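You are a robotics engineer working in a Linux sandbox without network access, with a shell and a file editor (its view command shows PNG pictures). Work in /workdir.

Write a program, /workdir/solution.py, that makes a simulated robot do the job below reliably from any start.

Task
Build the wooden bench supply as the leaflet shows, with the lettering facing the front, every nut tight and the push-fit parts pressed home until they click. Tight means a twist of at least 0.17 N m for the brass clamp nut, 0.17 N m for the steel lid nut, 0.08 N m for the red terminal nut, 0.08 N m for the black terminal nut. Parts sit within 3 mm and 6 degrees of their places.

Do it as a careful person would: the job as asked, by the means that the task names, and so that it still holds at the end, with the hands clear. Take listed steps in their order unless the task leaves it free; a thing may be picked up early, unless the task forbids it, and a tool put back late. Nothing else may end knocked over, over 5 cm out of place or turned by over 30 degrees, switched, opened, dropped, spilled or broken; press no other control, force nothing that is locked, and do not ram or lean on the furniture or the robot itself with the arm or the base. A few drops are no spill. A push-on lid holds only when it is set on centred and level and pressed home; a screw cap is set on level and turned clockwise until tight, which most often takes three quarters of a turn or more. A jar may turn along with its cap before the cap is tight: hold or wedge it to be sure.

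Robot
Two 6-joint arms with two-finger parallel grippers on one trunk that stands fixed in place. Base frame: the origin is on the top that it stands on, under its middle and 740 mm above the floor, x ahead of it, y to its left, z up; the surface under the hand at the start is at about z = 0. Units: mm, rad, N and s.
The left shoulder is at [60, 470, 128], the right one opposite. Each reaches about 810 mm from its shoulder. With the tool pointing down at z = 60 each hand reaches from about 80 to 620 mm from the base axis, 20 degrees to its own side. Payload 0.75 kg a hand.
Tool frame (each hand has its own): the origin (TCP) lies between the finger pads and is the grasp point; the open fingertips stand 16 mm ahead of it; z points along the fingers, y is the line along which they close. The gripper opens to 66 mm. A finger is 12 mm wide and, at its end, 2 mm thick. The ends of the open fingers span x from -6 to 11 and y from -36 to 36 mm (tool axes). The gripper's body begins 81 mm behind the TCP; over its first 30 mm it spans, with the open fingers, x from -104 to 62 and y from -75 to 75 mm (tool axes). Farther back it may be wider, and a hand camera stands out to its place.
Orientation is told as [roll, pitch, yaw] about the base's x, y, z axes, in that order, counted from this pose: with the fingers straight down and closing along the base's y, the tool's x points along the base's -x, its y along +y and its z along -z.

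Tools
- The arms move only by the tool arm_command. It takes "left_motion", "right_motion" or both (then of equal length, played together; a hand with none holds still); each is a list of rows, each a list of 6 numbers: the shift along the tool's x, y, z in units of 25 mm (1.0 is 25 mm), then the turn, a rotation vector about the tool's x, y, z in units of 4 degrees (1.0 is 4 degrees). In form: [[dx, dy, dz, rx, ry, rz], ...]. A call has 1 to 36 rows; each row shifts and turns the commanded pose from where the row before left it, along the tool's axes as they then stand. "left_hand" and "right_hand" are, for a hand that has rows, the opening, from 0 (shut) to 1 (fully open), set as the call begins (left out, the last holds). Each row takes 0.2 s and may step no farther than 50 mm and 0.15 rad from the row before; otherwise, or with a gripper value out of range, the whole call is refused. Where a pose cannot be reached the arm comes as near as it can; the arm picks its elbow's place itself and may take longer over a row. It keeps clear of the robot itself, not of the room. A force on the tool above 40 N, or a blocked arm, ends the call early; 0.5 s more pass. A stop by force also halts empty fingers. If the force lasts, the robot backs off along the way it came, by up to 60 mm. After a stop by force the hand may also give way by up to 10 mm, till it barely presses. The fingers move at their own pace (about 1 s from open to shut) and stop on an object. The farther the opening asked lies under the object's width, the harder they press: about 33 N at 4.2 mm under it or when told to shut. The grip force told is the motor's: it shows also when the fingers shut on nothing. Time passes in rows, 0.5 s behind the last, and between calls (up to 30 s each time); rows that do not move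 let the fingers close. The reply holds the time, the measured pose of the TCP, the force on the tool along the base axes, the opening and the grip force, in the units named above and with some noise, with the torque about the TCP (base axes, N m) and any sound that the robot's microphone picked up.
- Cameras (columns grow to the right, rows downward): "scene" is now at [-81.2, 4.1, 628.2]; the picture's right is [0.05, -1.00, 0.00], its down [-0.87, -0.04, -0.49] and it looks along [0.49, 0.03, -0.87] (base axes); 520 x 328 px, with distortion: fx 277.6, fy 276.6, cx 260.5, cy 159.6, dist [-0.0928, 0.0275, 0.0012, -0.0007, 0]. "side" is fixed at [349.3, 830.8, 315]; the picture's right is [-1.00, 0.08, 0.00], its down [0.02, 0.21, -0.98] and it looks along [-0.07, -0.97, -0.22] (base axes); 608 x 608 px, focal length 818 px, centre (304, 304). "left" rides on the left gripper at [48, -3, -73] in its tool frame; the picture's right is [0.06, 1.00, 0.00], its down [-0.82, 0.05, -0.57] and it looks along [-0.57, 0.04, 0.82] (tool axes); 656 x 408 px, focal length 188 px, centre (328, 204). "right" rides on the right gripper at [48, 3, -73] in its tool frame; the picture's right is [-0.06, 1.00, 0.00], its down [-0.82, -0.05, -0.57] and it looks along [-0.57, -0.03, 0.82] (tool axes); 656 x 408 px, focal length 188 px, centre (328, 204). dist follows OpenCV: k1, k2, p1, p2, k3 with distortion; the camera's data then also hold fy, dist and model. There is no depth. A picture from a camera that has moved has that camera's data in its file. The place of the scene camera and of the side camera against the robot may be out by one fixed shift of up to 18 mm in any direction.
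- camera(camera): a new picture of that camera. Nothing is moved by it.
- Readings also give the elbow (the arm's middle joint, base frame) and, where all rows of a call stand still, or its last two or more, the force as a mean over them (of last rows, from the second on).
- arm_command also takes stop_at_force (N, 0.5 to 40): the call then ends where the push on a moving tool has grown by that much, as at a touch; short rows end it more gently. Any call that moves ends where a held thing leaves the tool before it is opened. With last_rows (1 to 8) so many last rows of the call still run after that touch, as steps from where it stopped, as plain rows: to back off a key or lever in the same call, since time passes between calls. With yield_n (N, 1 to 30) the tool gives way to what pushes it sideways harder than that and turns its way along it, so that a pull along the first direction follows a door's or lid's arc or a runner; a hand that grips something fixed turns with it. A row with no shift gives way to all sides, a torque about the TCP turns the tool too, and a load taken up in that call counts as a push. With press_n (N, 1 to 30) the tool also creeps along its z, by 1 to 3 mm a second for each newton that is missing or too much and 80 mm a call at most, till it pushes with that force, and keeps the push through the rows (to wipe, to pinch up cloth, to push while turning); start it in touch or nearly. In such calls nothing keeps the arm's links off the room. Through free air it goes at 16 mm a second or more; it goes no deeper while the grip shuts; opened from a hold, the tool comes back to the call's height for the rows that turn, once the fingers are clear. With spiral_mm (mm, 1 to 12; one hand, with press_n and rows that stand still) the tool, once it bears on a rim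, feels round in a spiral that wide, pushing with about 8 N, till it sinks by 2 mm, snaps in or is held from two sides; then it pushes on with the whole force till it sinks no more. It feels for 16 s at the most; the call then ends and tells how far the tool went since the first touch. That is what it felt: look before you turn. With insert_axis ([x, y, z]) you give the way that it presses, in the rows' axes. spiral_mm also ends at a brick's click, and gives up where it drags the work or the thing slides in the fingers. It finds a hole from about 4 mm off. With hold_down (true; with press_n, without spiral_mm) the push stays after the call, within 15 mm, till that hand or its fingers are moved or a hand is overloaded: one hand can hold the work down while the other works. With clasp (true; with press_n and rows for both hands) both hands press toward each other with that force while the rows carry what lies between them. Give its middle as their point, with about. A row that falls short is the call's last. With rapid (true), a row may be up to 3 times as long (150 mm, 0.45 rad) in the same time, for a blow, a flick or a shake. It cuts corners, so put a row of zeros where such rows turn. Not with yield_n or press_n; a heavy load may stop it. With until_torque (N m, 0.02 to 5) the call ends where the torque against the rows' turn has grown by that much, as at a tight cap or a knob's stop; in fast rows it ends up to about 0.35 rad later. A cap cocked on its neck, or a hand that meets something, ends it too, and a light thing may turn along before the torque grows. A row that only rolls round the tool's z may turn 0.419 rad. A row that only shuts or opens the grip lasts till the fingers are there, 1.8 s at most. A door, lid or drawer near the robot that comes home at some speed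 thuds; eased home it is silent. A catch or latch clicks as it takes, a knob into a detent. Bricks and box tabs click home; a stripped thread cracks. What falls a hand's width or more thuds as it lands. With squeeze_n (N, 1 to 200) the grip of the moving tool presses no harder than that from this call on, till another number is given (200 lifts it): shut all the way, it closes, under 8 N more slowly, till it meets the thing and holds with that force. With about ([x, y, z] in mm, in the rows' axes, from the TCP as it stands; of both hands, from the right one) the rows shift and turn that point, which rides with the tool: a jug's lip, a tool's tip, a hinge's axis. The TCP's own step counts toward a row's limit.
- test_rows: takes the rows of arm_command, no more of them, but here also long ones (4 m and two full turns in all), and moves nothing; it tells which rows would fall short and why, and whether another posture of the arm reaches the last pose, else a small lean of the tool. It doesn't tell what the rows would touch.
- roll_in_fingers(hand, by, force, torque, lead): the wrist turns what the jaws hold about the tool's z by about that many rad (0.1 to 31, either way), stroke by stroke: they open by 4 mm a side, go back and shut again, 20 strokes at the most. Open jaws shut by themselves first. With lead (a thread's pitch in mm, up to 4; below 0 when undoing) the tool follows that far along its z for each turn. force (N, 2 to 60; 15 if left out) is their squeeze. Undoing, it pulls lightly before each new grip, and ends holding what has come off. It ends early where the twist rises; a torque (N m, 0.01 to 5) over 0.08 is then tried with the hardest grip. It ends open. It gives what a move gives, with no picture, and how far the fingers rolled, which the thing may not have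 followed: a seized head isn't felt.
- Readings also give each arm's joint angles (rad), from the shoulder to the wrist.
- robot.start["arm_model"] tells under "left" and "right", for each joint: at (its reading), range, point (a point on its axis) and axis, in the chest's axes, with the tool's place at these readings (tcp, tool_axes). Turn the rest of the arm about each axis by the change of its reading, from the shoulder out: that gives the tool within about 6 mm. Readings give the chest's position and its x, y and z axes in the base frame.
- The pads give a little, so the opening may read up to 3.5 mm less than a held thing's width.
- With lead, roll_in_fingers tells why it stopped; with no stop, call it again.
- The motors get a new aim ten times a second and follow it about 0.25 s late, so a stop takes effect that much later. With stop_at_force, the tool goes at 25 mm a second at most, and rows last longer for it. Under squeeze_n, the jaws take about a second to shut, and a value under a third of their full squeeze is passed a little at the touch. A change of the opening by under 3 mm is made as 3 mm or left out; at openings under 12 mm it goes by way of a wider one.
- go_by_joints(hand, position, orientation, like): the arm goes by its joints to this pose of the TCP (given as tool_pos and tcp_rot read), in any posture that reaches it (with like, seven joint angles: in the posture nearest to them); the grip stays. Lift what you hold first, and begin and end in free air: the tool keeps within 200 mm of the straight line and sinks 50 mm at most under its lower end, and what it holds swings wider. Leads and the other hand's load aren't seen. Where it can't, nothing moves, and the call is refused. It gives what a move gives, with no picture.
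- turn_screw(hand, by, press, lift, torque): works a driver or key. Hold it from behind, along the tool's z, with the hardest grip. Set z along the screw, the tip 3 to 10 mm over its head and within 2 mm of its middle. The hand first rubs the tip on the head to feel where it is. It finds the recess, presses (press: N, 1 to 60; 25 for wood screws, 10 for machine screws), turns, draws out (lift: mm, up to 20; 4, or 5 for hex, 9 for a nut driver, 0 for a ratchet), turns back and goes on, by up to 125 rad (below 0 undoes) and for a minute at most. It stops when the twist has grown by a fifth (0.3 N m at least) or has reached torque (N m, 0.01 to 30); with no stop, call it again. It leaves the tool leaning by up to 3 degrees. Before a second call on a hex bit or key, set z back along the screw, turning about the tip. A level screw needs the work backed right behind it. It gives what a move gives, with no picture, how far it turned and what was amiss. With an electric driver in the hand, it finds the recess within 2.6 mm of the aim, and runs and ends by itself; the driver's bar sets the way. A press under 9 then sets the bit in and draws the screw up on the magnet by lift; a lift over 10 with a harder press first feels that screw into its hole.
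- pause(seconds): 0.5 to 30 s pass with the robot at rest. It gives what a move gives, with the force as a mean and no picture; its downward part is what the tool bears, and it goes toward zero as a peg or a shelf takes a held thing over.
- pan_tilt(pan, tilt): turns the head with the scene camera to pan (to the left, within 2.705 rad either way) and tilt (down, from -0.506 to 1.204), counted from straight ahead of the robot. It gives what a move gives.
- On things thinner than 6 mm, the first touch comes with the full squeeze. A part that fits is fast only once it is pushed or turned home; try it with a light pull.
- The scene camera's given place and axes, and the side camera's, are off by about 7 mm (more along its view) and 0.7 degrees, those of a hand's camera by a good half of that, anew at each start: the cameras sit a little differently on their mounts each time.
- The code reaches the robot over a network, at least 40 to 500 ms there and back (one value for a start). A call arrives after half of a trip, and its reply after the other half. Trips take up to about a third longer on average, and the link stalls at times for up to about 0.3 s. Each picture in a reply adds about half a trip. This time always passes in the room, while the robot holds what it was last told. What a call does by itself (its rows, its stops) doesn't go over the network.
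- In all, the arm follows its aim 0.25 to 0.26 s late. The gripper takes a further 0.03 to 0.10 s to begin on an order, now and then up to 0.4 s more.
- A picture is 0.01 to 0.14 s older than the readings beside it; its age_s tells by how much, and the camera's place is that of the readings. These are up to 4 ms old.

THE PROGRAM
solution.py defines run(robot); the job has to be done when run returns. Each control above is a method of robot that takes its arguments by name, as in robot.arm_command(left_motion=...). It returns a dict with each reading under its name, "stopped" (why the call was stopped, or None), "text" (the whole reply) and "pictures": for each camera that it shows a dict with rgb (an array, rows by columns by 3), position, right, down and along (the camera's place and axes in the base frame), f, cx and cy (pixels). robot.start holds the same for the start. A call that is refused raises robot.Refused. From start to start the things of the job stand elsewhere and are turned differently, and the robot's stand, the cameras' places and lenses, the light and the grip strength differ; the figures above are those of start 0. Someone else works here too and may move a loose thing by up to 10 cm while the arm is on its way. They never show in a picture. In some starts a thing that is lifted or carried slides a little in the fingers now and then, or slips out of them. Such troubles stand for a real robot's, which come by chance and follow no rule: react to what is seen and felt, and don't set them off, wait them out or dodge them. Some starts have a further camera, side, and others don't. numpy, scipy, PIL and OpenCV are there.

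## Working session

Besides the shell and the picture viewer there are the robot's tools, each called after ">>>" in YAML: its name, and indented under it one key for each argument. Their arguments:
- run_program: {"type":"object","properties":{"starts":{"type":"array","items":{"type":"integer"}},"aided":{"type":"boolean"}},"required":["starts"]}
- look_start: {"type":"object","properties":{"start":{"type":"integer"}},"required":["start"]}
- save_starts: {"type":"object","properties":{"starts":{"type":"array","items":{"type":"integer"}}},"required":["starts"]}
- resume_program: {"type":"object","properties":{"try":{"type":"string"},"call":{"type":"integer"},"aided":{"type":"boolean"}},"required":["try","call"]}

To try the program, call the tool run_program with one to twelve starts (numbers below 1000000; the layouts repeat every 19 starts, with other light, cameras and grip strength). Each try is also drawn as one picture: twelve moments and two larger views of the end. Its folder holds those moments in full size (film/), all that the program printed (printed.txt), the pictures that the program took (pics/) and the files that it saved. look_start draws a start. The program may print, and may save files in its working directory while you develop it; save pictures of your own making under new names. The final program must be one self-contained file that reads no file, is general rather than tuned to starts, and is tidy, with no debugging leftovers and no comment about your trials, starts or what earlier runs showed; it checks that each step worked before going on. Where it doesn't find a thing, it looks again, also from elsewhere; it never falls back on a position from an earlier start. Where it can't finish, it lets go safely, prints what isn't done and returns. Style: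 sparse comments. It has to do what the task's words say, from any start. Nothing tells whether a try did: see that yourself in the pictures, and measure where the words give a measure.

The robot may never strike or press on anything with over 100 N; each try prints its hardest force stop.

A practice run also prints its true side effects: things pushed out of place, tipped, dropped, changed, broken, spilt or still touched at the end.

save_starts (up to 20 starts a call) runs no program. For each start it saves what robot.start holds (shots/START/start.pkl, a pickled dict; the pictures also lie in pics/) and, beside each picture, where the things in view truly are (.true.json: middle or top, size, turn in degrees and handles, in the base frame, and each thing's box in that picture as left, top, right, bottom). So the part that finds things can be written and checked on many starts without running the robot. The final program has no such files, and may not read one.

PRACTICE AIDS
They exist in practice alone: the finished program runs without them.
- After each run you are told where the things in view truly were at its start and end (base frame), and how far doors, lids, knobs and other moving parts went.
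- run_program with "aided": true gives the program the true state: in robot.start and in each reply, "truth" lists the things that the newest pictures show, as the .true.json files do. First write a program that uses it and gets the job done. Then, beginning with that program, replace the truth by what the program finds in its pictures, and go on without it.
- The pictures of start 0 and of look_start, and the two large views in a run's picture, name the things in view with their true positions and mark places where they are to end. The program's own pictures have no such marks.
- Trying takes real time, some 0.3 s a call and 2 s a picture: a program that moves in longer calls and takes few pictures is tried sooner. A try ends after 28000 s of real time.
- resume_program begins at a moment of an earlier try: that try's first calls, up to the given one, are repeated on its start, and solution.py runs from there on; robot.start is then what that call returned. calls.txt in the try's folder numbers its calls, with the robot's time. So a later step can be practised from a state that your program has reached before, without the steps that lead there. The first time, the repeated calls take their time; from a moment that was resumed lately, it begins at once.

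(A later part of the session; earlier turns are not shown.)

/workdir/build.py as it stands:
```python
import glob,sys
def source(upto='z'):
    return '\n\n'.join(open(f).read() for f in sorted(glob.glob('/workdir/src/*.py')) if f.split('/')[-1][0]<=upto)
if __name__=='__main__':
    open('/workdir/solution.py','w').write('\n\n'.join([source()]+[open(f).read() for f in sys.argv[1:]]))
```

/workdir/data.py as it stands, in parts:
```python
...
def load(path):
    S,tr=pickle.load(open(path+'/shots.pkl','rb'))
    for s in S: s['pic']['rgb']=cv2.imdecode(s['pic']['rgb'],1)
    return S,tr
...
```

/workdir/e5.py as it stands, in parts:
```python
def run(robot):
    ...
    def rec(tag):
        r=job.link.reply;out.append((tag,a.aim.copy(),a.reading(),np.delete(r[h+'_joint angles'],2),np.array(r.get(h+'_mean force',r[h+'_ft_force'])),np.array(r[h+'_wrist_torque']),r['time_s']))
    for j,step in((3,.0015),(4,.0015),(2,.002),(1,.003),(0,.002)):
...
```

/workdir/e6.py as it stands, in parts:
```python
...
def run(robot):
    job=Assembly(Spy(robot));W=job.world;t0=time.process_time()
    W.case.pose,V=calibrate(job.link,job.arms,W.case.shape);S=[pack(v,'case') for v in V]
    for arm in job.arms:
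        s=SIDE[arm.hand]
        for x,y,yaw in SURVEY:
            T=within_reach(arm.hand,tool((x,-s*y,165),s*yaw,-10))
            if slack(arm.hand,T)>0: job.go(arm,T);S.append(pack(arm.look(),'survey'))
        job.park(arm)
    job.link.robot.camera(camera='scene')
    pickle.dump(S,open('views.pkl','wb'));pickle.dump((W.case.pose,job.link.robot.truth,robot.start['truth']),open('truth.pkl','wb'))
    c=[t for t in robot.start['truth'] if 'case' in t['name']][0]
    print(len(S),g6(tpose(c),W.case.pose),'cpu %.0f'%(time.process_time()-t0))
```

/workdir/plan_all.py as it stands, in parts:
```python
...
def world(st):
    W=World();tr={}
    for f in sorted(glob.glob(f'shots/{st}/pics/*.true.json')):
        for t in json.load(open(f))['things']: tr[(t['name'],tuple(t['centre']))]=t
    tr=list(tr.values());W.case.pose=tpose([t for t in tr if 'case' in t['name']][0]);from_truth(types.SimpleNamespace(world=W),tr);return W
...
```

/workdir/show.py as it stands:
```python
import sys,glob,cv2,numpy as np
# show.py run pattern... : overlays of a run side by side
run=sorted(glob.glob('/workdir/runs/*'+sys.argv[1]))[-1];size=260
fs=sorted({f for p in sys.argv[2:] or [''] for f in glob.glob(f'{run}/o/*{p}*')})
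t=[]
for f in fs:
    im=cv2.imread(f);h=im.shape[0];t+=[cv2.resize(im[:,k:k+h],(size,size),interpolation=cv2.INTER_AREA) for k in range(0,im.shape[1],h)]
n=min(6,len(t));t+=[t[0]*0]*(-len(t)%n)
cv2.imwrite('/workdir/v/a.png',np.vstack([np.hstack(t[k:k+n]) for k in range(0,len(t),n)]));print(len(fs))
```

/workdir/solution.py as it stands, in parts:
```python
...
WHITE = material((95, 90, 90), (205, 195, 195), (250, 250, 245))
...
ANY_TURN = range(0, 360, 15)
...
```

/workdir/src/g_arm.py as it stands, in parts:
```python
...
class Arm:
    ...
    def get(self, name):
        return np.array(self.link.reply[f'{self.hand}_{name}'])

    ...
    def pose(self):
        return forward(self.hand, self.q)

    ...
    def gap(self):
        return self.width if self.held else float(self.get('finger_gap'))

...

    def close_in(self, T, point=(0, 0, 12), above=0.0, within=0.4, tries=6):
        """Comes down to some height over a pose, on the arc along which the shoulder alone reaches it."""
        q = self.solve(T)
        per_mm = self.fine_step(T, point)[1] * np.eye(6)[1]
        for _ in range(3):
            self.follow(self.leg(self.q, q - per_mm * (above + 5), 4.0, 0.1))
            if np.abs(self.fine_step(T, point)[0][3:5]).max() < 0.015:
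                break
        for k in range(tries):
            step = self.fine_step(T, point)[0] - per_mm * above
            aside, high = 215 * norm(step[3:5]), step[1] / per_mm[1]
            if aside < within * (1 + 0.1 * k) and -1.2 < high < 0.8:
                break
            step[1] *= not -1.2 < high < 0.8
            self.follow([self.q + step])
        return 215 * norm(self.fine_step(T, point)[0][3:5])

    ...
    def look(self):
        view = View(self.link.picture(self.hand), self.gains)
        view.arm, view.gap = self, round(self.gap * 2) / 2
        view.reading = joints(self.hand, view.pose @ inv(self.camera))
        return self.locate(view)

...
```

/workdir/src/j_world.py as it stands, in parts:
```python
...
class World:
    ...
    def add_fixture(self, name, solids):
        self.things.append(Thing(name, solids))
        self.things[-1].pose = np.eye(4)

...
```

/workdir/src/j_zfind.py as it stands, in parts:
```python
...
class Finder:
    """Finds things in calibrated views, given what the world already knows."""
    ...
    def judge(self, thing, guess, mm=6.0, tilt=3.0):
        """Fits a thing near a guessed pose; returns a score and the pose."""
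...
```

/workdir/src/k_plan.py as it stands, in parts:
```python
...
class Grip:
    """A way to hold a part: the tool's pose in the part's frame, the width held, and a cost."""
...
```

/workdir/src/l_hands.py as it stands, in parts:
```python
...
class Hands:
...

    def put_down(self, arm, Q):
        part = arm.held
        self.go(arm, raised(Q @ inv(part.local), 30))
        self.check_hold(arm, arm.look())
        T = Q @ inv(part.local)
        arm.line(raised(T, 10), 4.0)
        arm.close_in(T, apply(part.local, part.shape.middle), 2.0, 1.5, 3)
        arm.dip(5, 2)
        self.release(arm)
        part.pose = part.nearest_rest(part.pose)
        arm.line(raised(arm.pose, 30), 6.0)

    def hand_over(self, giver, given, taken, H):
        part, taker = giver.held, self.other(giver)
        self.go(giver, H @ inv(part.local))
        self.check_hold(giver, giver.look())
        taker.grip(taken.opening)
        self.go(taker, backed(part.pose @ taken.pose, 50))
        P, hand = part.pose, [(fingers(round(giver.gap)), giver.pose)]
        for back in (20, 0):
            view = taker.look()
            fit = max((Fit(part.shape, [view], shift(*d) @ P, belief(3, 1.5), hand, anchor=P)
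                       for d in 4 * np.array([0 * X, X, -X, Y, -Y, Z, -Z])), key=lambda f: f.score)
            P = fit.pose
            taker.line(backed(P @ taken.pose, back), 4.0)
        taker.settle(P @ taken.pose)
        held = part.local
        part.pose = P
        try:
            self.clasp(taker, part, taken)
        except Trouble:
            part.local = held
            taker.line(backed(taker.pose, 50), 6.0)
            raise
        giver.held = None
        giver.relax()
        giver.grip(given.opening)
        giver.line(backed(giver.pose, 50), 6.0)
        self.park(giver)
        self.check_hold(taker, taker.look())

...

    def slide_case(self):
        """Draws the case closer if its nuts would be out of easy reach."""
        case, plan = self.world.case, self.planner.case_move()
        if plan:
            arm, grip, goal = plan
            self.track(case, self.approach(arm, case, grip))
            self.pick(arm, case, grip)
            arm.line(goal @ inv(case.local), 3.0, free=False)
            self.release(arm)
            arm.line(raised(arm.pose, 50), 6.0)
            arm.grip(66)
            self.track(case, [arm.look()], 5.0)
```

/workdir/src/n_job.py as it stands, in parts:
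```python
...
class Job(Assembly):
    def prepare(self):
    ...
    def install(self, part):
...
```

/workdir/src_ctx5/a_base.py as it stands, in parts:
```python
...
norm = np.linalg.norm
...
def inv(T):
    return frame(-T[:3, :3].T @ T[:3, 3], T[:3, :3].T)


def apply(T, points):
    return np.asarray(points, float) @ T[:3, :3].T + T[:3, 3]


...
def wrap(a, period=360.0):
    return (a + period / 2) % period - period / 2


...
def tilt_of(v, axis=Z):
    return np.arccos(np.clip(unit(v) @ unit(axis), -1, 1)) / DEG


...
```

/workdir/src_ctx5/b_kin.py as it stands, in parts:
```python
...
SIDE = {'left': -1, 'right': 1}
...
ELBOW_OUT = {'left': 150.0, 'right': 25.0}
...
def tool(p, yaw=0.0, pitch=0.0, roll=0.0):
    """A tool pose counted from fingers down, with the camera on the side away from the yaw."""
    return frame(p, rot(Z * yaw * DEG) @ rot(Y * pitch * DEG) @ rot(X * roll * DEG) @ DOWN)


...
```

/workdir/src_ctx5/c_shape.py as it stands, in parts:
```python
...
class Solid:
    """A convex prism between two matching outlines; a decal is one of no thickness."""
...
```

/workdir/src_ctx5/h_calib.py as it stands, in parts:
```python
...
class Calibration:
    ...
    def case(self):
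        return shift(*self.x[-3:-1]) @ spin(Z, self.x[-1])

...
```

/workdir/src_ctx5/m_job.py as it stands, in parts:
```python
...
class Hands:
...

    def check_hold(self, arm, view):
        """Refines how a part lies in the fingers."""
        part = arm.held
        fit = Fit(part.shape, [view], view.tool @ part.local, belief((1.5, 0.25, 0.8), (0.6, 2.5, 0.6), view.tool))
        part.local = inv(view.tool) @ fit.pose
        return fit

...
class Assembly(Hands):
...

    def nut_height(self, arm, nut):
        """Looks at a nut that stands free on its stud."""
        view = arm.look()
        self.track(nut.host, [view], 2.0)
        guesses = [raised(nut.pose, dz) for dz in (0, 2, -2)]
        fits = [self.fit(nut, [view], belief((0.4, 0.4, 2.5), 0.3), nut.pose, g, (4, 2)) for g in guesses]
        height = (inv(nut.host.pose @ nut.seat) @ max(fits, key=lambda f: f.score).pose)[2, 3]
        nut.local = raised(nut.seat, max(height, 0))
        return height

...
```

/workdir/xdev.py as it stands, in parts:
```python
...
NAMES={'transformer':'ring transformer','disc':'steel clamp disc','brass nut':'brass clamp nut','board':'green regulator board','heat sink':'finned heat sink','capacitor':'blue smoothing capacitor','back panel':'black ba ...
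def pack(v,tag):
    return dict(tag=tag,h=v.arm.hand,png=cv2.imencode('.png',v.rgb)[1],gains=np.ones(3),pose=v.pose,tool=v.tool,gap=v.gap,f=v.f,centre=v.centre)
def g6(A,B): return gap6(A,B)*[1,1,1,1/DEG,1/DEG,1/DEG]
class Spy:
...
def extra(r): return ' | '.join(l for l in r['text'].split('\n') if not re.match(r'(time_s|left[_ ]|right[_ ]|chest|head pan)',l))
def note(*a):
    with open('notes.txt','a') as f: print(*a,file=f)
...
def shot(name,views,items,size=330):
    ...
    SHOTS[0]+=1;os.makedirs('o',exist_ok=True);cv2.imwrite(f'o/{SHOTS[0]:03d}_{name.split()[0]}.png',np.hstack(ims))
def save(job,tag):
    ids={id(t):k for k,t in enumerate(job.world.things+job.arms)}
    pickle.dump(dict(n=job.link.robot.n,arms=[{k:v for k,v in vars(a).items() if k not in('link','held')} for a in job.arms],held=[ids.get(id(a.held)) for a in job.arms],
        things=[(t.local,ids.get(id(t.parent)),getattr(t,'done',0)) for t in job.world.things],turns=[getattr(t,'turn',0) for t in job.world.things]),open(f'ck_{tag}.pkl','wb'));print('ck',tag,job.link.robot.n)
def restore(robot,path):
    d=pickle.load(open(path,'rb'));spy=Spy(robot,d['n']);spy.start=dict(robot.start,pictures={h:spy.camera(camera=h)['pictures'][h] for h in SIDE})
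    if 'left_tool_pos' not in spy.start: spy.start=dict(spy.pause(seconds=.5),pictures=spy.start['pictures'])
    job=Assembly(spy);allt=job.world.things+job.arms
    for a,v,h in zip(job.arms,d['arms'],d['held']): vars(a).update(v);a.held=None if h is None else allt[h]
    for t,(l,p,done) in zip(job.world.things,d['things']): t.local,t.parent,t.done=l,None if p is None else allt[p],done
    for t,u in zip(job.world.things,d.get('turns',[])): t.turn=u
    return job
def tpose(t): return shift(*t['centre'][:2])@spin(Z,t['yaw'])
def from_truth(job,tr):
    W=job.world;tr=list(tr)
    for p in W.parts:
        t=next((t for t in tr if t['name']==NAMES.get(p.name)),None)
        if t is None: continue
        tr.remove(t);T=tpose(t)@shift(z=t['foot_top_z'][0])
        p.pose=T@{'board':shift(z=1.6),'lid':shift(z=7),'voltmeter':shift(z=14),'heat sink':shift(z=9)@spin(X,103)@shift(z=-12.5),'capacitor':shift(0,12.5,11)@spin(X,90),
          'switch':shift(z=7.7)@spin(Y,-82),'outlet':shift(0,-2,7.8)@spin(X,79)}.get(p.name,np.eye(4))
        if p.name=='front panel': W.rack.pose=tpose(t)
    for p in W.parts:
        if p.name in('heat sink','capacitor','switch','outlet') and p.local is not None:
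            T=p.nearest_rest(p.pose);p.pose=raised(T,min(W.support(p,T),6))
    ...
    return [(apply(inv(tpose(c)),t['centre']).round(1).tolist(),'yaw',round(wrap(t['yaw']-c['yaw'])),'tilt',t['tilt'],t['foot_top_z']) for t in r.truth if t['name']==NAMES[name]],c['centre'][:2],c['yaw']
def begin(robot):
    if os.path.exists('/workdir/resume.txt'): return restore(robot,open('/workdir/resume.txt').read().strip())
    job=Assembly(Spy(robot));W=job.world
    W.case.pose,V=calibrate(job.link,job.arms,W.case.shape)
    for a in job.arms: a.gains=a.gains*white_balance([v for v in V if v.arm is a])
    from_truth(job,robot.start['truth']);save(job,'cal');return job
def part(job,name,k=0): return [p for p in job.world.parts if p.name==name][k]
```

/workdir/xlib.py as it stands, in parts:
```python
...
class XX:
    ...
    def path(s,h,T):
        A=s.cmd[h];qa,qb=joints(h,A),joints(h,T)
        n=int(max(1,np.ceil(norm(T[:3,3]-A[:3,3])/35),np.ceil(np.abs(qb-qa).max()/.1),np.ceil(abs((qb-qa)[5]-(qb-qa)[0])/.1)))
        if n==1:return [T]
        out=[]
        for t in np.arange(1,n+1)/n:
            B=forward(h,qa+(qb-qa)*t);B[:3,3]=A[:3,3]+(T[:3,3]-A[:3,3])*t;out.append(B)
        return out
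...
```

```bash
cd /workdir && python3 - <<'E'
s=open('xdev.py').read()
a=s.index('def save(job,tag):');b=s.index('def tpose')
s=s[:a]+'''def save(job,tag):
    ids={id(t):k for k,t in enumerate(job.world.things+job.arms)}
    pickle.dump(dict(n=job.link.robot.n,arms=[{k:v for k,v in vars(a).items() if k not in('link','held','hold')} for a in job.arms],held=[ids.get(id(a.held)) for a in job.arms],holds=[a.hold and vars(a.hold) for a in job.arms],
        things=[(ids.get(id(t.parent)),{k:v for k,v in vars(t).items() if k in('local','done','turn','fast','last_seen')}) for t in job.world.things],elbow=dict(ELBOW_OUT),
        leaflet=[(s.low,s.high) for t in job.world.things if t.name=='leaflet' for s in t.shape.solids]),open(f'ck_{tag}.pkl','wb'));note('ck',tag,job.link.robot.n)
def load_job(job,d):
    if d['leaflet']: job.world.add_fixture('leaflet',[Solid(a,b,WHITE) for a,b in d['leaflet']])
    allt=job.world.things+job.arms;ELBOW_OUT.update(d['elbow'])
    for a,v,h,g in zip(job.arms,d['arms'],d['held'],d['holds']):
        vars(a).update(v);a.held=None if h is None else allt[h]
        if g: a.hold=Grip.__new__(Grip);vars(a.hold).update(g)
    for t,(p,v) in zip(job.world.things,d['things']): vars(t).update(v);t.parent=None if p is None else allt[p]
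    return job
def restore(robot,path):
    d=pickle.load(open(path,'rb'));spy=Spy(robot,d['n']);spy.start=dict(robot.start,pictures={h:spy.camera(camera=h)['pictures'][h] for h in SIDE})
    if 'left_tool_pos' not in spy.start: spy.start=dict(spy.pause(seconds=.5),pictures=spy.start['pictures'])
    return load_job(Job(spy),d)
'''+s[b:]
a=s.index('def begin(robot):');b=s.index('def part(')
s=s[:a]+s[b:]
open('xdev.py','w').write(s)
E
cat > xskill.py <<'E'
import traceback
def hook(cls,name,after,before=lambda *a,**k:None):
    f=getattr(cls,name)
    def g(*a,**k):
        b=before(*a,**k);r=f(*a,**k);after(r,b,*a,**k);return r
    setattr(cls,name,g)
JOB=[None]
def N(): return '#%d'%JOB[0].link.robot.n
def perr(p): return g6(np.eye(4),inv(p.seated)@p.pose)
def keep(name,V,**more):
    os.makedirs('k',exist_ok=True);W=JOB[0].world
    pickle.dump(dict(views=[pack(v,name) for v in V],poses=[None if t.local is None else t.pose for t in W.things],held=[isinstance(t.parent,Arm) for t in W.things],truth=JOB[0].link.robot.truth,**more),open(f'k/{JOB[0].link.robot.n:04d}_{name.replace(" ","_")}.pkl','wb'))
def _m(ok,P0,job,p,V,*a,**k):
    s=Finder(job.world,V).judge(p,p.pose)[0];shot(f'{p.name} pick {s:.2f} {N()}',V,[(p.shape,p.pose)]);note(N(),f' measure {p.name} {ok} {s:.2f}',g6(P0,p.pose));keep('measure '+p.name,V,before=P0)
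hook(Hands,'measure',_m,lambda job,p,*a,**k:p.pose)
def _t(F,P0,job,p,V,*a,**k): shot(p.name+' host %.2f '%F.score+N(),V,[(p.shape,p.pose)]);note(N(),f'   track {p.name} {F.score:.2f}',g6(P0,p.pose))
hook(Hands,'track',_t,lambda job,p,*a,**k:p.pose)
def _h(F,L,job,arm,v): p=arm.held;shot(p.name+' held %.2f '%F.score+N(),[v],[(p.shape,v.tool@p.local)]);note(N(),f'   hold {F.score:.2f}',g6(L,p.local),arm.get('finger_gap'));keep('hold '+p.name,[v],before=L,local=p.local)
hook(Hands,'check_hold',_h,lambda job,arm,v:arm.held.local)
def _c(e,n,arm,*a,**k):
    if arm.held: note(N(),f'  close_in({arm.link.robot.n-n})',perr(arm.held) if hasattr(arm.held,'seat') else '')
hook(Arm,'close_in',_c,lambda arm,*a,**k:arm.link.robot.n)
hook(Arm,'dip',lambda r,b,arm,mm,*a,**k:(mm>0.5 or not k) and note(N(),'     dip %.1f'%mm,*a,perr(arm.held)[:3] if arm.held else arm.pose[:3,3],arm.get('ft_force').round(),extra(arm.link.reply)))
hook(Assembly,'observe',lambda r,b,job,arm,*a,**k:note('     seen',perr(arm.held)))
hook(Arm,'roll',lambda r,b,arm,to,*a,**k:arm.held and note(N(),'     roll %.2f lag %.3f tw %.2f'%(arm.rolled,SIDE[arm.hand]*arm.aim[5]-arm.rolled,arm.twist),perr(arm.held)[:3],arm.get('ft_force').round(),arm.get('finger_gap'),extra(arm.link.reply)[:70]))
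def truths(p): return [t for t in JOB[0].link.robot.truth if t['name']==NAMES.get(p.name)]
hook(Assembly,'nut_height',lambda r,b,job,arm,p:note(N(),'   nut at %.1f'%r,[t['foot_top_z'] for t in truths(p)]))
def _i(F,b,job,arm,p): shot(p.name+' inspect %.2f '%F.score+N(),[o.view for o in F.outlines] or [arm.look()],[(p.shape,p.pose)]);note(N(),'  inspect %.2f'%F.score,perr(p));keep('inspect '+p.name,[o.view for o in F.outlines])
hook(Assembly,'inspect',_i)
def _f(r,b,job,p,arm,g): note(N(),'fetch',p.name,arm.hand,r,'lean %.0f'%tilt_of(arm.pose[:3,2],-Z),g6(inv(g.pose),p.local) if r else '')
hook(Hands,'fetch',_f)
for _n in('put_down','hand_over','find','press','slide_case','lower','present'): hook(Job,_n,lambda r,b,job,*a,_n=_n,**k:note(N(),_n,'done'))
def _s(r,b,arm,*a,**k):
    e=extra(arm.link.reply)
    if e and 'torque grew' not in e and not e.startswith(('right joints','left joints')): note(N(),'      !',e[:200])
hook(Arm,'send',_s)
hook(Assembly,'insert',lambda *a:None,lambda job,arm:save(job,'held%d'%job.world.parts.index(arm.held)))
def verdict(job,p):
    "true misfit of a part, in the case's frame"
    r=job.link.robot;c=[t for t in r.truth if t['name']==NAMES['case']];U=truths(p)
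    if not c or not U: return ''
    C=tpose(c[0]);S=inv(job.world.case.pose)@p.seated;k=apply(S,p.shape.corners);m=(k.min(0)+k.max(0))/2
    t=min(U,key=lambda t:norm(apply(inv(C),t['centre'])-m));d=apply(inv(C),t['centre'])-m
    return 'true %.0f %.0f %.0f yaw %s tilt %s'%(*d,'-' if p.turns is ANY_TURN else round(wrap(t['yaw']-c[0]['yaw'])),t['tilt'])
def _d(r,t0,job,p): print(N(),p.name,'fast'*p.fast,verdict(job,p),'cpu %.0f'%(time.process_time()-t0));note('==',p.name,verdict(job,p));save(job,'done%d'%job.world.parts.index(p))
hook(Job,'install',_d,lambda job,p:time.process_time())
def begin(robot):
    if os.path.exists('/workdir/resume.txt'):
        JOB[0]=restore(robot,open('/workdir/resume.txt').read().strip());return JOB[0]
    job=JOB[0]=Job(Spy(robot));job.prepare();print('missing',[p.name for p in job.world.parts if p.local is None],ELBOW_OUT);save(job,'prep');job.slide_case();return job
E
cat > e7.py <<'E'
def run(robot):
    job=begin(robot)
    for p in job.world.parts:
        if not p.done:
            try:
                if isinstance(p.parent,Arm):
                    job.take=lambda p:vars(job).pop('take')
                job.install(p)
            except Exception as e: print(N(),p.name,traceback.format_exc()[-700:]);return
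E
rm -f resume.txt; python3 build.py xdev.py xskill.py e7.py && python3 -c "import solution"
```

```text
(no output)
```

>>> run_program:
  starts: [7,2,8]
  aided: true

```text
start 7: the program ran to its end; ended at 264 s after 152 calls; force stops 0; side effects: none; picture: runs/029_start7/film.png
truly, at the start (base frame, mm): plywood supply case middle [301.0, -66.0, 46.0], turned -89.0 degrees; ring transformer middle [153.0, 69.0, 15.0], turned -88.0 degrees; steel clamp disc middle [245.0, 185.0, 18.0], turned -87.0 degrees; green regulator board middle [130.0, 174.0, 8.0], turned -130.0 degrees; cream front panel middle [456.0, 170.0, 36.0], turned -87.0 degrees; black back panel middle [501.0, 173.0, 36.0], turned -87.0 degrees; plywood supply lid middle [396.0, -333.0, 17.0], turned -88.0 degrees; brass clamp nut middle [238.0, 64.0, 8.0], turned 22.0 degrees; blue smoothing capacitor middle [191.0, 267.0, 11.0], turned -45.0 degrees; finned heat sink middle [259.0, 234.0, 9.0], turned 3.0 degrees; steel lid nut middle [384.0, 40.0, 8.0], turned 89.0 degrees; steel lid nut middle [375.0, -204.0, 8.0], turned -78.0 degrees; black panel voltmeter middle [227.0, -265.0, 12.0], turned 16.0 degrees; red rocker switch middle [305.0, -218.0, 8.0], turned -47.0 degrees; blue charging outlet middle [115.0, -353.0, 8.0], turned 114.0 degrees; white voltage knob middle [54.0, -68.0, 9.0], turned -142.0 degrees
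truly, at the end (base frame, mm): plywood supply case middle [301.0, -66.0, 46.0], turned -89.0 degrees; ring transformer middle [343.0, -66.0, 28.0], turned -102.0 degrees; steel clamp disc middle [232.0, 157.0, 10.0], turned -97.0 degrees; green regulator board middle [130.0, 174.0, 8.0], turned -130.0 degrees; cream front panel middle [457.0, 171.0, 36.0], turned -87.0 degrees; black back panel middle [502.0, 173.0, 36.0], turned -87.0 degrees; plywood supply lid middle [396.0, -333.0, 17.0], turned -88.0 degrees; brass clamp nut middle [238.0, 64.0, 8.0], turned 22.0 degrees; blue smoothing capacitor middle [191.0, 267.0, 11.0], turned -45.0 degrees; finned heat sink middle [260.0, 234.0, 9.0], turned 3.0 degrees; steel lid nut middle [384.0, 40.0, 8.0], turned 89.0 degrees; steel lid nut middle [375.0, -204.0, 8.0], turned -78.0 degrees; black panel voltmeter middle [227.0, -265.0, 12.0], turned 16.0 degrees; red rocker switch middle [305.0, -218.0, 8.0], turned -47.0 degrees; blue charging outlet middle [115.0, -353.0, 8.0], turned 114.0 degrees; white voltage knob middle [54.0, -68.0, 9.0], turned -142.0 degrees
missing [] {'left': 150.0, 'right': np.float64(132.0)}
#136 transformer  true 1 -0 -0 yaw - tilt 0 cpu 2
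#152 disc "solution.py", line 2070, in install
    self.take(part)
    ~~~~~~~~~^^^^^^
  File "solution.py", line 1850, in take
    if self.fetch(part, *direct):
       ~~~~~~~~~~^^^^^^^^^^^^^^^
  File "solution.py", line 2159, in g
    b=before(*a,**k);r=f(*a,**k);after(r,b,*a,**k);return r
                       ~^^^^^^^^
  File "solution.py", line 1757, in fetch
    self.pick(arm, part, grip)
    ~~~~~~~~~^^^^^^^^^^^^^^^^^
  File "solution.py", line 1768, in pick
    self.clasp(arm, part, grip)
    ~~~~~~~~~~^^^^^^^^^^^^^^^^^
  File "solution.py", line 1775, in clasp
    raise Trouble(f'the {part.name} did not come between the fingers')
<run_path>.Trouble: the disc did not come between the fingers

start 2: the program ran to its end; ended at 654 s after 375 calls; force stops 0; side effects: ws sink is still touched; picture: runs/029_start2/film.png
truly, at the start (base frame, mm): plywood supply case middle [335.0, -59.0, 46.0], turned -89.0 degrees; ring transformer middle [138.0, -23.0, 15.0], turned -125.0 degrees; steel clamp disc middle [273.0, 171.0, 18.0], turned -90.0 degrees; green regulator board middle [379.0, 262.0, 8.0], turned 98.0 degrees; cream front panel middle [483.0, 144.0, 36.0], turned -90.0 degrees; black back panel middle [528.0, 144.0, 36.0], turned -90.0 degrees; plywood supply lid middle [439.0, -286.0, 17.0], turned 134.0 degrees; brass clamp nut middle [321.0, 53.0, 8.0], turned -92.0 degrees; blue smoothing capacitor middle [220.0, 227.0, 11.0], turned 53.0 degrees; finned heat sink middle [416.0, 58.0, 9.0], turned 179.0 degrees; steel lid nut middle [469.0, -116.0, 8.0], turned 95.0 degrees; steel lid nut middle [494.0, -26.0, 8.0], turned 37.0 degrees; black panel voltmeter middle [138.0, -154.0, 12.0], turned 170.0 degrees;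 red rocker switch middle [84.0, -257.0, 8.0], turned 71.0 degrees; blue charging outlet middle [155.0, -213.0, 8.0], turned -60.0 degrees; white voltage knob middle [525.0, -109.0, 9.0], turned -29.0 degrees
truly, at the end (base frame, mm): plywood supply case middle [320.0, -91.0, 46.0], turned -89.0 degrees; ring transformer middle [361.0, -91.0, 28.0], turned -141.0 degrees; steel clamp disc middle [362.0, -90.0, 45.0], turned 46.0 degrees; green regulator board middle [284.0, -92.0, 30.0], turned -89.0 degrees; cream front panel middle [483.0, 144.0, 36.0], turned -90.0 degrees; black back panel middle [528.0, 144.0, 36.0], turned -90.0 degrees; plywood supply lid middle [439.0, -286.0, 17.0], turned 134.0 degrees; brass clamp nut middle [362.0, -91.0, 55.0], turned -56.0 degrees; blue smoothing capacitor middle [220.0, 227.0, 11.0], turned 53.0 degrees; finned heat sink middle [286.0, -112.0, 59.0], turned -90.0 degrees; steel lid nut middle [469.0, -116.0, 8.0], turned 95.0 degrees; steel lid nut middle [494.0, -26.0, 8.0], turned 37.0 degrees; black panel voltmeter middle [138.0, -154.0, 12.0], turned 170.0 degrees; red rocker switch middle [84.0, -257.0, 8.0], turned 71.0 degrees; blue charging outlet middle [155.0, -213.0, 8.0], turned -60.0 degrees; white voltage knob middle [525.0, -109.0, 9.0], turned -29.0 degrees
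missing [] {'left': 150.0, 'right': np.float64(132.0)}
   ! case moved [-15. -31.   0.] by call 112
#149 transformer  true 1 -1 -0 yaw - tilt 0 cpu 2
#182 disc  true -0 0 -0 yaw - tilt 0 cpu 7
#306 brass nut fast true 1 -0 -0 yaw - tilt 0 cpu 4
#339 board  true 0 -0 1 yaw 0 tilt 3 cpu 2
#375 heat sink   b=before(*a,**k);r=f(*a,**k);after(r,b,*a,**k);return r
                       ~^^^^^^^^
  File "solution.py", line 1954, in insert
    self.present(arm)
    ~~~~~~~~~~~~^^^^^
  File "solution.py", line 2159, in g
    b=before(*a,**k);r=f(*a,**k);after(r,b,*a,**k);return r
                       ~^^^^^^^^
  File "solution.py", line 1909, in present
    self.track(part.host, views)
    ~~~~~~~~~~^^^^^^^^^^^^^^^^^^
  File "solution.py", line 2159, in g
    b=before(*a,**k);r=f(*a,**k);after(r,b,*a,**k);return r
                       ~^^^^^^^^
  File "solution.py", line 1734, in track
    raise Trouble(f'the {host.name} is not where it was')
<run_path>.Trouble: the board is not where it was

start 8: the program ran to its end; ended at 589 s after 296 calls; force stops 0; side effects: ws case is still touched; picture: runs/029_start8/film.png
truly, at the start (base frame, mm): plywood supply case middle [190.0, -75.0, 46.0], turned 90.0 degrees; ring transformer middle [109.0, 58.0, 15.0], turned -107.0 degrees; steel clamp disc middle [203.0, 164.0, 18.0], turned -89.0 degrees; green regulator board middle [325.0, 120.0, 24.0], turned 155.0 degrees; cream front panel middle [413.0, 141.0, 36.0], turned -89.0 degrees; black back panel middle [458.0, 142.0, 36.0], turned -89.0 degrees; plywood supply lid middle [372.0, -378.0, 17.0], turned 164.0 degrees; brass clamp nut middle [276.0, 33.0, 8.0], turned -116.0 degrees; blue smoothing capacitor middle [551.0, 118.0, 11.0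], turned 32.0 degrees; finned heat sink middle [218.0, 265.0, 9.0], turned 122.0 degrees; steel lid nut middle [346.0, -92.0, 8.0], turned 100.0 degrees; steel lid nut middle [427.0, -155.0, 8.0], turned 115.0 degrees; black panel voltmeter middle [231.0, -441.0, 12.0], turned 20.0 degrees; red rocker switch middle [253.0, -232.0, 8.0], turned 82.0 degrees; blue charging outlet middle [106.0, -325.0, 8.0], turned -74.0 degrees; white voltage knob middle [33.0, -273.0, 9.0], turned -63.0 degrees
truly, at the end (base frame, mm): plywood supply case middle [239.0, -20.0, 46.0], turned 95.0 degrees; ring transformer middle [197.0, -24.0, 28.0], turned -100.0 degrees; steel clamp disc middle [197.0, -24.0, 45.0], turned -106.0 degrees; green regulator board middle [325.0, 120.0, 24.0], turned 155.0 degrees; cream front panel middle [413.0, 141.0, 36.0], turned -89.0 degrees; black back panel middle [458.0, 142.0, 36.0], turned -89.0 degrees; plywood supply lid middle [372.0, -378.0, 17.0], turned 164.0 degrees; brass clamp nut middle [198.0, -24.0, 55.0], turned 50.0 degrees; blue smoothing capacitor middle [551.0, 118.0, 11.0], turned 32.0 degrees; finned heat sink middle [218.0, 265.0, 9.0], turned 122.0 degrees; steel lid nut middle [346.0, -92.0, 8.0], turned 100.0 degrees; steel lid nut middle [427.0, -155.0, 8.0], turned 115.0 degrees; black panel voltmeter middle [231.0, -441.0, 12.0], turned 20.0 degrees; blue charging outlet middle [106.0, -325.0, 8.0], turned -74.0 degrees; white voltage knob middle [33.0, -273.0, 9.0], turned -63.0 degrees; red terminal nut middle [330.0, -248.0, 9.0], turned 90.0 degrees
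missing [] {'left': 150.0, 'right': np.float64(132.0)}
#137 transformer  true 1 -0 -0 yaw - tilt 0 cpu 2
#210 disc  true 0 -0 -0 yaw - tilt 0 cpu 9
   ! case moved [ 0. -8.  0.] by call 293
   ! case moved [49. 63.  5.] by call 295
#296 brass nut ne 1958, in insert
    return self.screw(arm, part)
           ~~~~~~~~~~^^^^^^^^^^^
  File "solution.py", line 2021, in screw
    height = self.nut_height(arm, nut)
  File "solution.py", line 2159, in g
    b=before(*a,**k);r=f(*a,**k);after(r,b,*a,**k);return r
                       ~^^^^^^^^
  File "solution.py", line 2000, in nut_height
    self.track(nut.host, [view], 2.0)
    ~~~~~~~~~~^^^^^^^^^^^^^^^^^^^^^^^
  File "solution.py", line 2159, in g
    b=before(*a,**k);r=f(*a,**k);after(r,b,*a,**k);return r
                       ~^^^^^^^^
  File "solution.py", line 1734, in track
    raise Trouble(f'the {host.name} is not where it was')
<run_path>.Trouble: the case is not where it was
```

```bash
cd /workdir && tail -12 runs/029_start7/notes.txt | cut -c1-170; echo; grep -n "" runs/029_start2/notes.txt | sed -n '/== brass/,$p' | cut -d: -f2- | cut -c1-170; echo; sed -n '/== transf/,$p' runs/029_start8/notes.txt | cut -c1-170 | grep -v "track case 0.[45]"
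```

```text
     seen [-0.7 -3.5 35.9 -0.7  0.3 -0. ]
#127      dip 5.0 2 0 [0.2 0.1 1.6] [-4. -6.  3.] 
#128      dip 1.6 2 0 [0.3 0.2 1.6] [-3. -2.  7.] 
#129      dip 1.6 5 0 [0.3 0.3 1.6] [-2. -0. 10.] 
#130      dip 1.6 6 1.2 [0.4 0.3 1.5] [-1. -1. 11.] 
#131      dip 1.5 9 2 [0.5 0.2 1.5] [-2. -1. 12.] 
#131 lower done
#136    track case 0.46 [-0.1  0.3  0.3  0.   0.   0.1]
#136   inspect 0.18 [-1.1 -0.8  0.6  0.2  1.9 -0. ]
== transformer true 1 -0 -0 yaw - tilt 0
ck done0 136
#142  measure disc True 0.66 [ 0.  -0.1  0.2 -0.8  0.6 -0. ]

== brass nut true 1 -0 -0 yaw - tilt 0
ck done2 306
#312  measure board True 0.52 [-0.6 -0.8  0.  -0.1 -0.3 -0.2]
#320    hold 0.55 [ 1.3 -0.5 -0.2  0.2  0.1 -0.1] 14.8
#320 fetch board left True lean 7 [ 0.7 -0.5 -0.7  0.2  0.1 -0.1]
ck held3 320
#324    hold 0.42 [ 0.  -0.1 -0.2  0.   0.   0.2] 14.8
#324    hold 0.33 [ 0.   0.   0.1  0.  -0.3 -0.1] 14.8
#324    track case 0.44 [-0.5  1.2 -0.2 -0.3  0.5 -0.3]
#324 present done
#327   close_in(3) [ 0.2  0.1  9.6  0.  -0.5 -0.3]
#328      dip 6.6 2 0 [0.4 0.3 5.8] [-3.  6.  3.] 
#329      dip 2.8 4 0 [0.7 0.5 2.1] [-4.  7.  4.] 
#330    hold 0.27 [-0.4  0.  -0.3 -0.  -2.9 -0. ] 14.8
#330    track case 0.43 [-0.4  0.1  0.   0.1 -0.1  0. ]
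     seen [ 0.3  0.9  2.4 -0.3  2.7 -0.2]
#331      dip 2.4 2 0 [0.3 0.9 2.4] [ 0. -1.  7.] 
#332      dip 2.4 5 0 [0.3 0.9 2.4] [ 0. -1. 10.] 
#333      dip 2.4 6 1.2 [0.5 0.9 2.2] [ 3. -6. 12.] 
#334      dip 2.2 9 2 [0.9 1.  1.9] [-2.  4. 11.] 
#334 lower done
#339    track case 0.48 [ 0.5 -0.  -0.  -0.1  0.1 -0. ]
#339   inspect 0.21 [ 0.1 -0.   2.3 -0.5  2.6 -0.2]
== board true 0 -0 1 yaw 0 tilt 3
ck done3 339
#344  measure heat sink True 0.72 [-1.9 -0.3  0.3  2.6 13.7 -1.1]
#354    hold 0.64 [ 1.1 -0.4  0.7 -0.3  0.3  0.3] 31.0
#354 fetch heat sink left True lean 3 [ 0.7 -0.4  0.6 -0.3  0.2  0.3]
#356    hold 0.58 [-0.  -0.   0.3 -0.  -0.2  0.1] 31.0
#371    hold 0.55 [-0.  -0.1  0.2  0.   0.4 -0.2] 31.0
#371 hand_over done
ck held4 371
#375    hold 0.55 [ 0.1 -0.1  0.   0.2 -1.   0. ] 31.0
#375    hold 0.45 [ 0.1  0.  -0.1  0.1 -1.2  0.1] 31.0

== transformer true 1 -0 -0 yaw - tilt 0
ck done0 137
#143  measure disc True 0.67 [-1.7  0.6 -0.1  0.8  0.7  0. ]
#154    hold 0.67 [-0.4 -0.5  1.3  0.3  0.2  0. ] 41.6
#154 fetch disc left True lean 1 [-1.6 -0.5 -0.4  0.3 -0.1  0. ]
ck held1 154
#158    hold 0.58 [ 0.9 -0.3 -1.5  0.4  1.5 -0. ] 41.6
#158    hold 0.63 [ 0.1 -0.1 -0.3  0.5  0.6  0. ] 41.6
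#158 present done
#164   close_in(5) [ 1.3 -0.1 18.7  0.6 -0.9  0.1]
#165      dip 8.7 2 0 [ 1.4  0.8 15.2] [-1.  5.  6.] 
#166      dip 5.2 4 0 [ 1.9  1.  14.5] [-0.  6.  6.] 
#167      dip 4.5 5 1.2 [ 3.2  1.7 14.1] [ 0. -0. 11.] 
#168      dip 4.1 7 2.2 [ 4.1  2.2 13.8] [ 0. -1. 10.] 
#169    hold 0.67 [ 0.6  0.  -0.5  0.7  5.1 -0.1] 41.0
#169    track case 0.60 [-0.  -0.1  0.2 -0.2 -0.  -0. ]
     seen [ 3.6  2.  14.2 -2.2  3.4 -0.1]
#170      dip -5.0 [-0.7  0.9 14.2] [ 1. -6. -2.] 
#175   close_in(5) [ 1.5  0.3 18.1  0.5 -1.   0.1]
#176      dip 8.1 2 0 [ 1.7  1.5 14.4] [-0.  5.  3.] 
#177      dip 4.4 4 0 [ 1.9  1.4 14.4] [0. 4. 6.] 
#178      dip 4.4 5 1.2 [ 3.3  1.9 14.4] [ 1. -1.  8.] 
#179      dip 4.4 7 2.2 [ 3.7  2.1 14.2] [ 0.  2. 11.] 
#180    hold 0.67 [ 0.   0.  -0.1  0.3  2.  -0.1] 41.0
#180    track case 0.63 [-0.  -0.1 -0.1  0.   0.   0.1]
     seen [ 3.5  2.1 14.5 -0.6  0.7 -0.1]
#181      dip -5.0 [ 1.2  1.7 18.2] [ 2. -8. -1.] 
#186   close_in(5) [-1.1  1.8 17.2  0.3 -0.2 -0. ]
#187      dip 7.2 2 0 [-0.4  1.8 14.3] [-2. 10.  6.] 
#188      dip 4.3 4 0 [ 0.1  1.9 14.5] [-1.  5.  8.] 
#189      dip 4.5 5 1.2 [ 3.6  3.4 14.2] [-1.  5.  8.] 
#190      dip 4.2 7 2.2 [ 6.3  4.9 12.5] [ 0. -6. 13.] 
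#191    hold 0.72 [-0.4 -0.   0.2  0.7  6.6 -0.1] 40.8
#191    track case 0.62 [ 0.  -0.   0.1  0.1  0.   0. ]
     seen [ 6.6  5.1 12.4 -3.1  4.1  0.1]
#192      dip -5.0 [ 3.2  3.  12.6] [ 2. -9. -0.] 
#198   close_in(6) [-0.2 -1.2 15.6  0.1 -0.3 -0.1]
#199      dip 5.6 2 0 [ 0.4 -0.8 10.7] [0. 1. 1.] 
#200      dip 1.0 4 0 [-0.1 -1.1  6. ] [0. 4. 1.] 
#201    hold 0.58 [ 0.4  0.  -0.9  0.4  1.2 -0.1] 40.8
     seen [-0.7 -1.2  7.3 -1.4  1.2 -0.3]
#202      dip 3.8 2 0 [-0.6 -1.3  7.2] [0. 6. 4.] 
#203      dip 3.7 5 0 [-0.4 -1.2  7.2] [0. 1. 8.] 
#204      dip 3.7 6 1.2 [ 0.4 -0.9  7.4] [-2.  8.  9.] 
#205      dip 3.9 9 2 [ 0.6 -0.8  7.3] [-2.  3. 15.] 
#205 lower done
#210   inspect 0.51 [ 0.6 -0.6  1.1 -0.2  2.   0. ]
== disc true 0 -0 -0 yaw - tilt 0
ck done1 210
#216  measure brass nut True 0.65 [ 0.2  0.4 -0.1  1.4  0.4 -0. ]
#227    hold 0.57 [-0.3 -0.4 -0.5 -0.4 -0.3  0. ] 22.7
#227 fetch brass nut right True lean 2 [-0.9 -0.4 -0.5 -0.4 -0.8  0. ]
ck held2 227
#231    hold 0.40 [ 0.4 -0.   0.3  0.   2.5  0. ] 22.7
#231    hold 0.46 [ 0.2  0.1 -0.6  0.1  0.2  0.1] 22.7
#231 present done
#234   close_in(2) [-0.3  0.1 12.1 -0.4  0.  -0.1]
#235      dip 4.6 2 0 [ 0.3 -0.   7.4] [-0. -0.  4.] 
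#236    hold 0.55 [0.6 0.  0.1 0.  2.6 0. ] 22.1
     seen [ 0.3 -1.2  6.8 -2.6  0.7 -0.4]
#239    nut at 6.4 [[53.0, 69.0]]
#245      roll 2.79 lag 0.013 tw 0.09 [0.7 0.8 4.4] [ 0. -4.  5.] 21.9 
#248    nut at 5.3 [[52.0, 68.0]]
#254      roll 2.79 lag 0.009 tw 0.14 [ 1.2 -0.6  4.5] [-2. -7.  9.] 21.9 
#257    nut at 4.3 [[51.0, 67.0]]
#261      roll 2.79 lag 0.010 tw 0.11 [1.  0.1 2.7] [ 0. -2.  4.] 22.1 
#264    nut at 3.4 [[50.0, 66.0]]
#270      roll 2.79 lag 0.009 tw 0.10 [ 1.4 -0.   1.7] [-1.  1.  5.] 22.1 
#273    nut at 2.3 [[49.0, 65.0]]
#275      roll 2.79 lag 0.014 tw 0.11 [ 0.6 -0.2  0.4] [-1. -4.  6.] 22.1 
#278    nut at 1.5 [[49.0, 65.0]]
#282      roll 2.36 lag 0.006 tw 0.10 [-0.1  0.   0.2] [1. 1. 7.] 22.4 
#283      roll 2.79 lag 0.007 tw 0.13 [-0.1 -0.   0.1] [0. 1. 9.] 22.4 
#286    nut at 0.9 [[48.0, 64.0]]
#290      roll -1.77 lag 0.011 tw 0.06 [0.3 0.2 0.1] [ 1. -2.  6.] 22.7 
#291      roll 0.22 lag 0.015 tw 0.14 [ 0.4 -0.3 -0.3] [ 0. -3.  5.] 22.7 
#292      roll 2.20 lag 0.016 tw 0.17 [ 4.  -2.1 -1.8] [1. 2. 0.] 21.9 
#293      roll 2.79 lag 0.014 tw 0.13 [ 3.1 -2.9 -2.1] [2. 7. 3.] 17.0 
```

```bash
cd /workdir && cat > rd.py <<'E'
import sys,glob,pickle,numpy as np
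# rd.py run hand from to
run=sorted(glob.glob('/workdir/runs/*'+sys.argv[1]))[-1];h=sys.argv[2];a,b=map(int,sys.argv[3:5]);f=open(run+'/rec.pkl','rb')
np.set_printoptions(precision=1,suppress=True,linewidth=200)
while 1:
    try: n,k,arg,r=pickle.load(f)
    except EOFError: break
    if a<=n<=b: print(n,'%.0f'%r['time_s'],{x[:7]:(len(y) if x.endswith('motion') else round(y,2)) for x,y in arg.items()},np.array(r[h+'_tool_pos']),'F',np.array(r[h+'_ft_force']),'M',np.array(r[h+'_wrist_torque'])*100,'gap',r[h+'_finger_gap'],r[h+'_grip_force'],(r['stopped'] or '')[:60])
E
python3 rd.py 029_start7 left 140 152; python3 rd.py 029_start8 right 286 296; grep -E "roll|nut at" runs/029_start2/notes.txt | tail -9 | cut -c1-150; python3 show.py 029_start2 board
```

```text
141 251 {'left_mo': 3} [244.2 182.1  58.7] F [ 3.4 -3.3 -1.4] M [ 3.  2. -3.] gap 66.1 0.0 
143 253 {'left_mo': 1, 'left_ha': 0.85} [244.1 182.7  58.8] F [ 3.  -4.  -1.1] M [10.  8. -3.] gap 56.0 0.1 
144 254 {'left_mo': 4} [241.5 182.6  41.2] F [ 0.  -0.6  2.1] M [10.  4.  1.] gap 56.0 0.1 
145 255 {'left_mo': 2} [241.2 182.8  38.1] F [-1.4  1.2  2.2] M [ 5. -2. -1.] gap 56.0 0.1 
146 256 {'left_mo': 2} [244.2 178.4  40.8] F [ 3.7 -4.4 -1.5] M [12.  6. -6.] gap 56.0 0.1 
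147 257 {'left_mo': 2} [241.7 183.1  28.6] F [-2.   0.8  1.9] M [-5. -1. -6.] gap 56.0 0.0 
148 258 {'left_mo': 2} [241.6 182.3  33.4] F [ 1.3 -2.5 -2.7] M [-5. -3.  4.] gap 56.0 0.0 
149 260 {'left_mo': 2} [242.1 183.4  30.5] F [0.4 1.5 2.2] M [ 1.  6. -1.] gap 56.0 0.0 
150 261 {'left_mo': 2} [242.7 181.6  35.3] F [ 2.5 -4.3 -1.8] M [12. -1. -9.] gap 56.0 0.0 
151 262 {'left_mo': 1, 'left_ha': 0.0} [240.5 177.   46.2] F [-4.   5.1 15.3] M [-11.  37.  -6.] gap 12.2 32.7 
152 264 {'left_mo': 1, 'left_ha': 0.85} [243.  175.5  49.9] F [-0.3  0.2  2.1] M [-5. -5.  4.] gap 56.0 0.0 
287 556 {'right_m': 3} [149.4 -77.7  76.7] F [ 0.4  1.6 -1.1] M [-9.  0.  3.] gap 31.3 0.1 
288 558 {'right_m': 2} [148.  -78.3  70.6] F [ 0.7 -1.4  2. ] M [-6. -1. -5.] gap 31.3 0.0 
289 560 {'right_m': 5, 'right_h': 0.0} [148.  -78.4  70.1] F [-1.2 -4.5  5.3] M [16.  1. -4.] gap 22.7 26.0 
290 561 {'right_m': 6, 'until_t': 0.22} [147.9 -78.3  69.8] F [ 0.7 -2.5  6.3] M [12.  6.  6.] gap 22.7 26.0 
291 569 {'right_m': 34, 'until_t': 0.22} [147.8 -78.2  69.4] F [ 0.  -2.9  5.2] M [ 2.  6. 14.] gap 22.7 26.1 
292 579 {'right_m': 34, 'until_t': 0.22} [144.6 -75.4  67.9] F [0.9 2.5 0.4] M [-2. -3. 17.] gap 21.9 26.3 
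293 583 {'right_m': 10, 'until_t': 0.22} [145.8 -74.8  67.6] F [2.1 6.6 2.8] M [-8. -3. 13.] gap 17.0 26.1 
294 584 {'right_m': 2} [145.7 -74.8  67.6] F [0.5 1.4 1. ] M [11. -7. -2.] gap 17.0 26.2 
295 588 {'right_m': 16, 'right_h': np.float64(0.47)} [141.3 -76.5  66.8] F [-1.  -0.4  0.9] M [-8.  3. -7.] gap 31.1 0.0 
#279    nut at 0.8 [[48.0, 64.0]]
#285      roll -2.33 lag 0.015 tw 0.08 [ 0.6 -0.   1.2] [-2. -4.  7.] 22.3 
#286      roll -0.34 lag 0.011 tw 0.11 [0.5 0.1 0.7] [-2. -3.  8.] 22.0 
#287      roll 1.26 lag 0.000 tw -0.06 [0.5 0.4 0.4] [0. 0. 0.] 22.0 stopped in row 28 (right hand): the torque grew by the amount asked; t
#289      roll 1.37 lag 0.027 tw 0.38 [ 0.1  1.2 -0.3] [-4. -6. 10.] 22.3 
#292    nut at 0.2 [[47.0, 63.0]]
#298      roll -2.52 lag 0.000 tw -0.12 [ 2.3 -0.1 -0.6] [-0.  0. -1.] 22.0 stopped in row 6 (right hand): the torque grew by the amount asked; th
#300      roll -2.41 lag 0.019 tw 0.35 [ 3.4 -0.9 -1. ] [-2. -4.  8.] 22.3 
#303    nut at -0.1 [[47.0, 63.0]]
6
```

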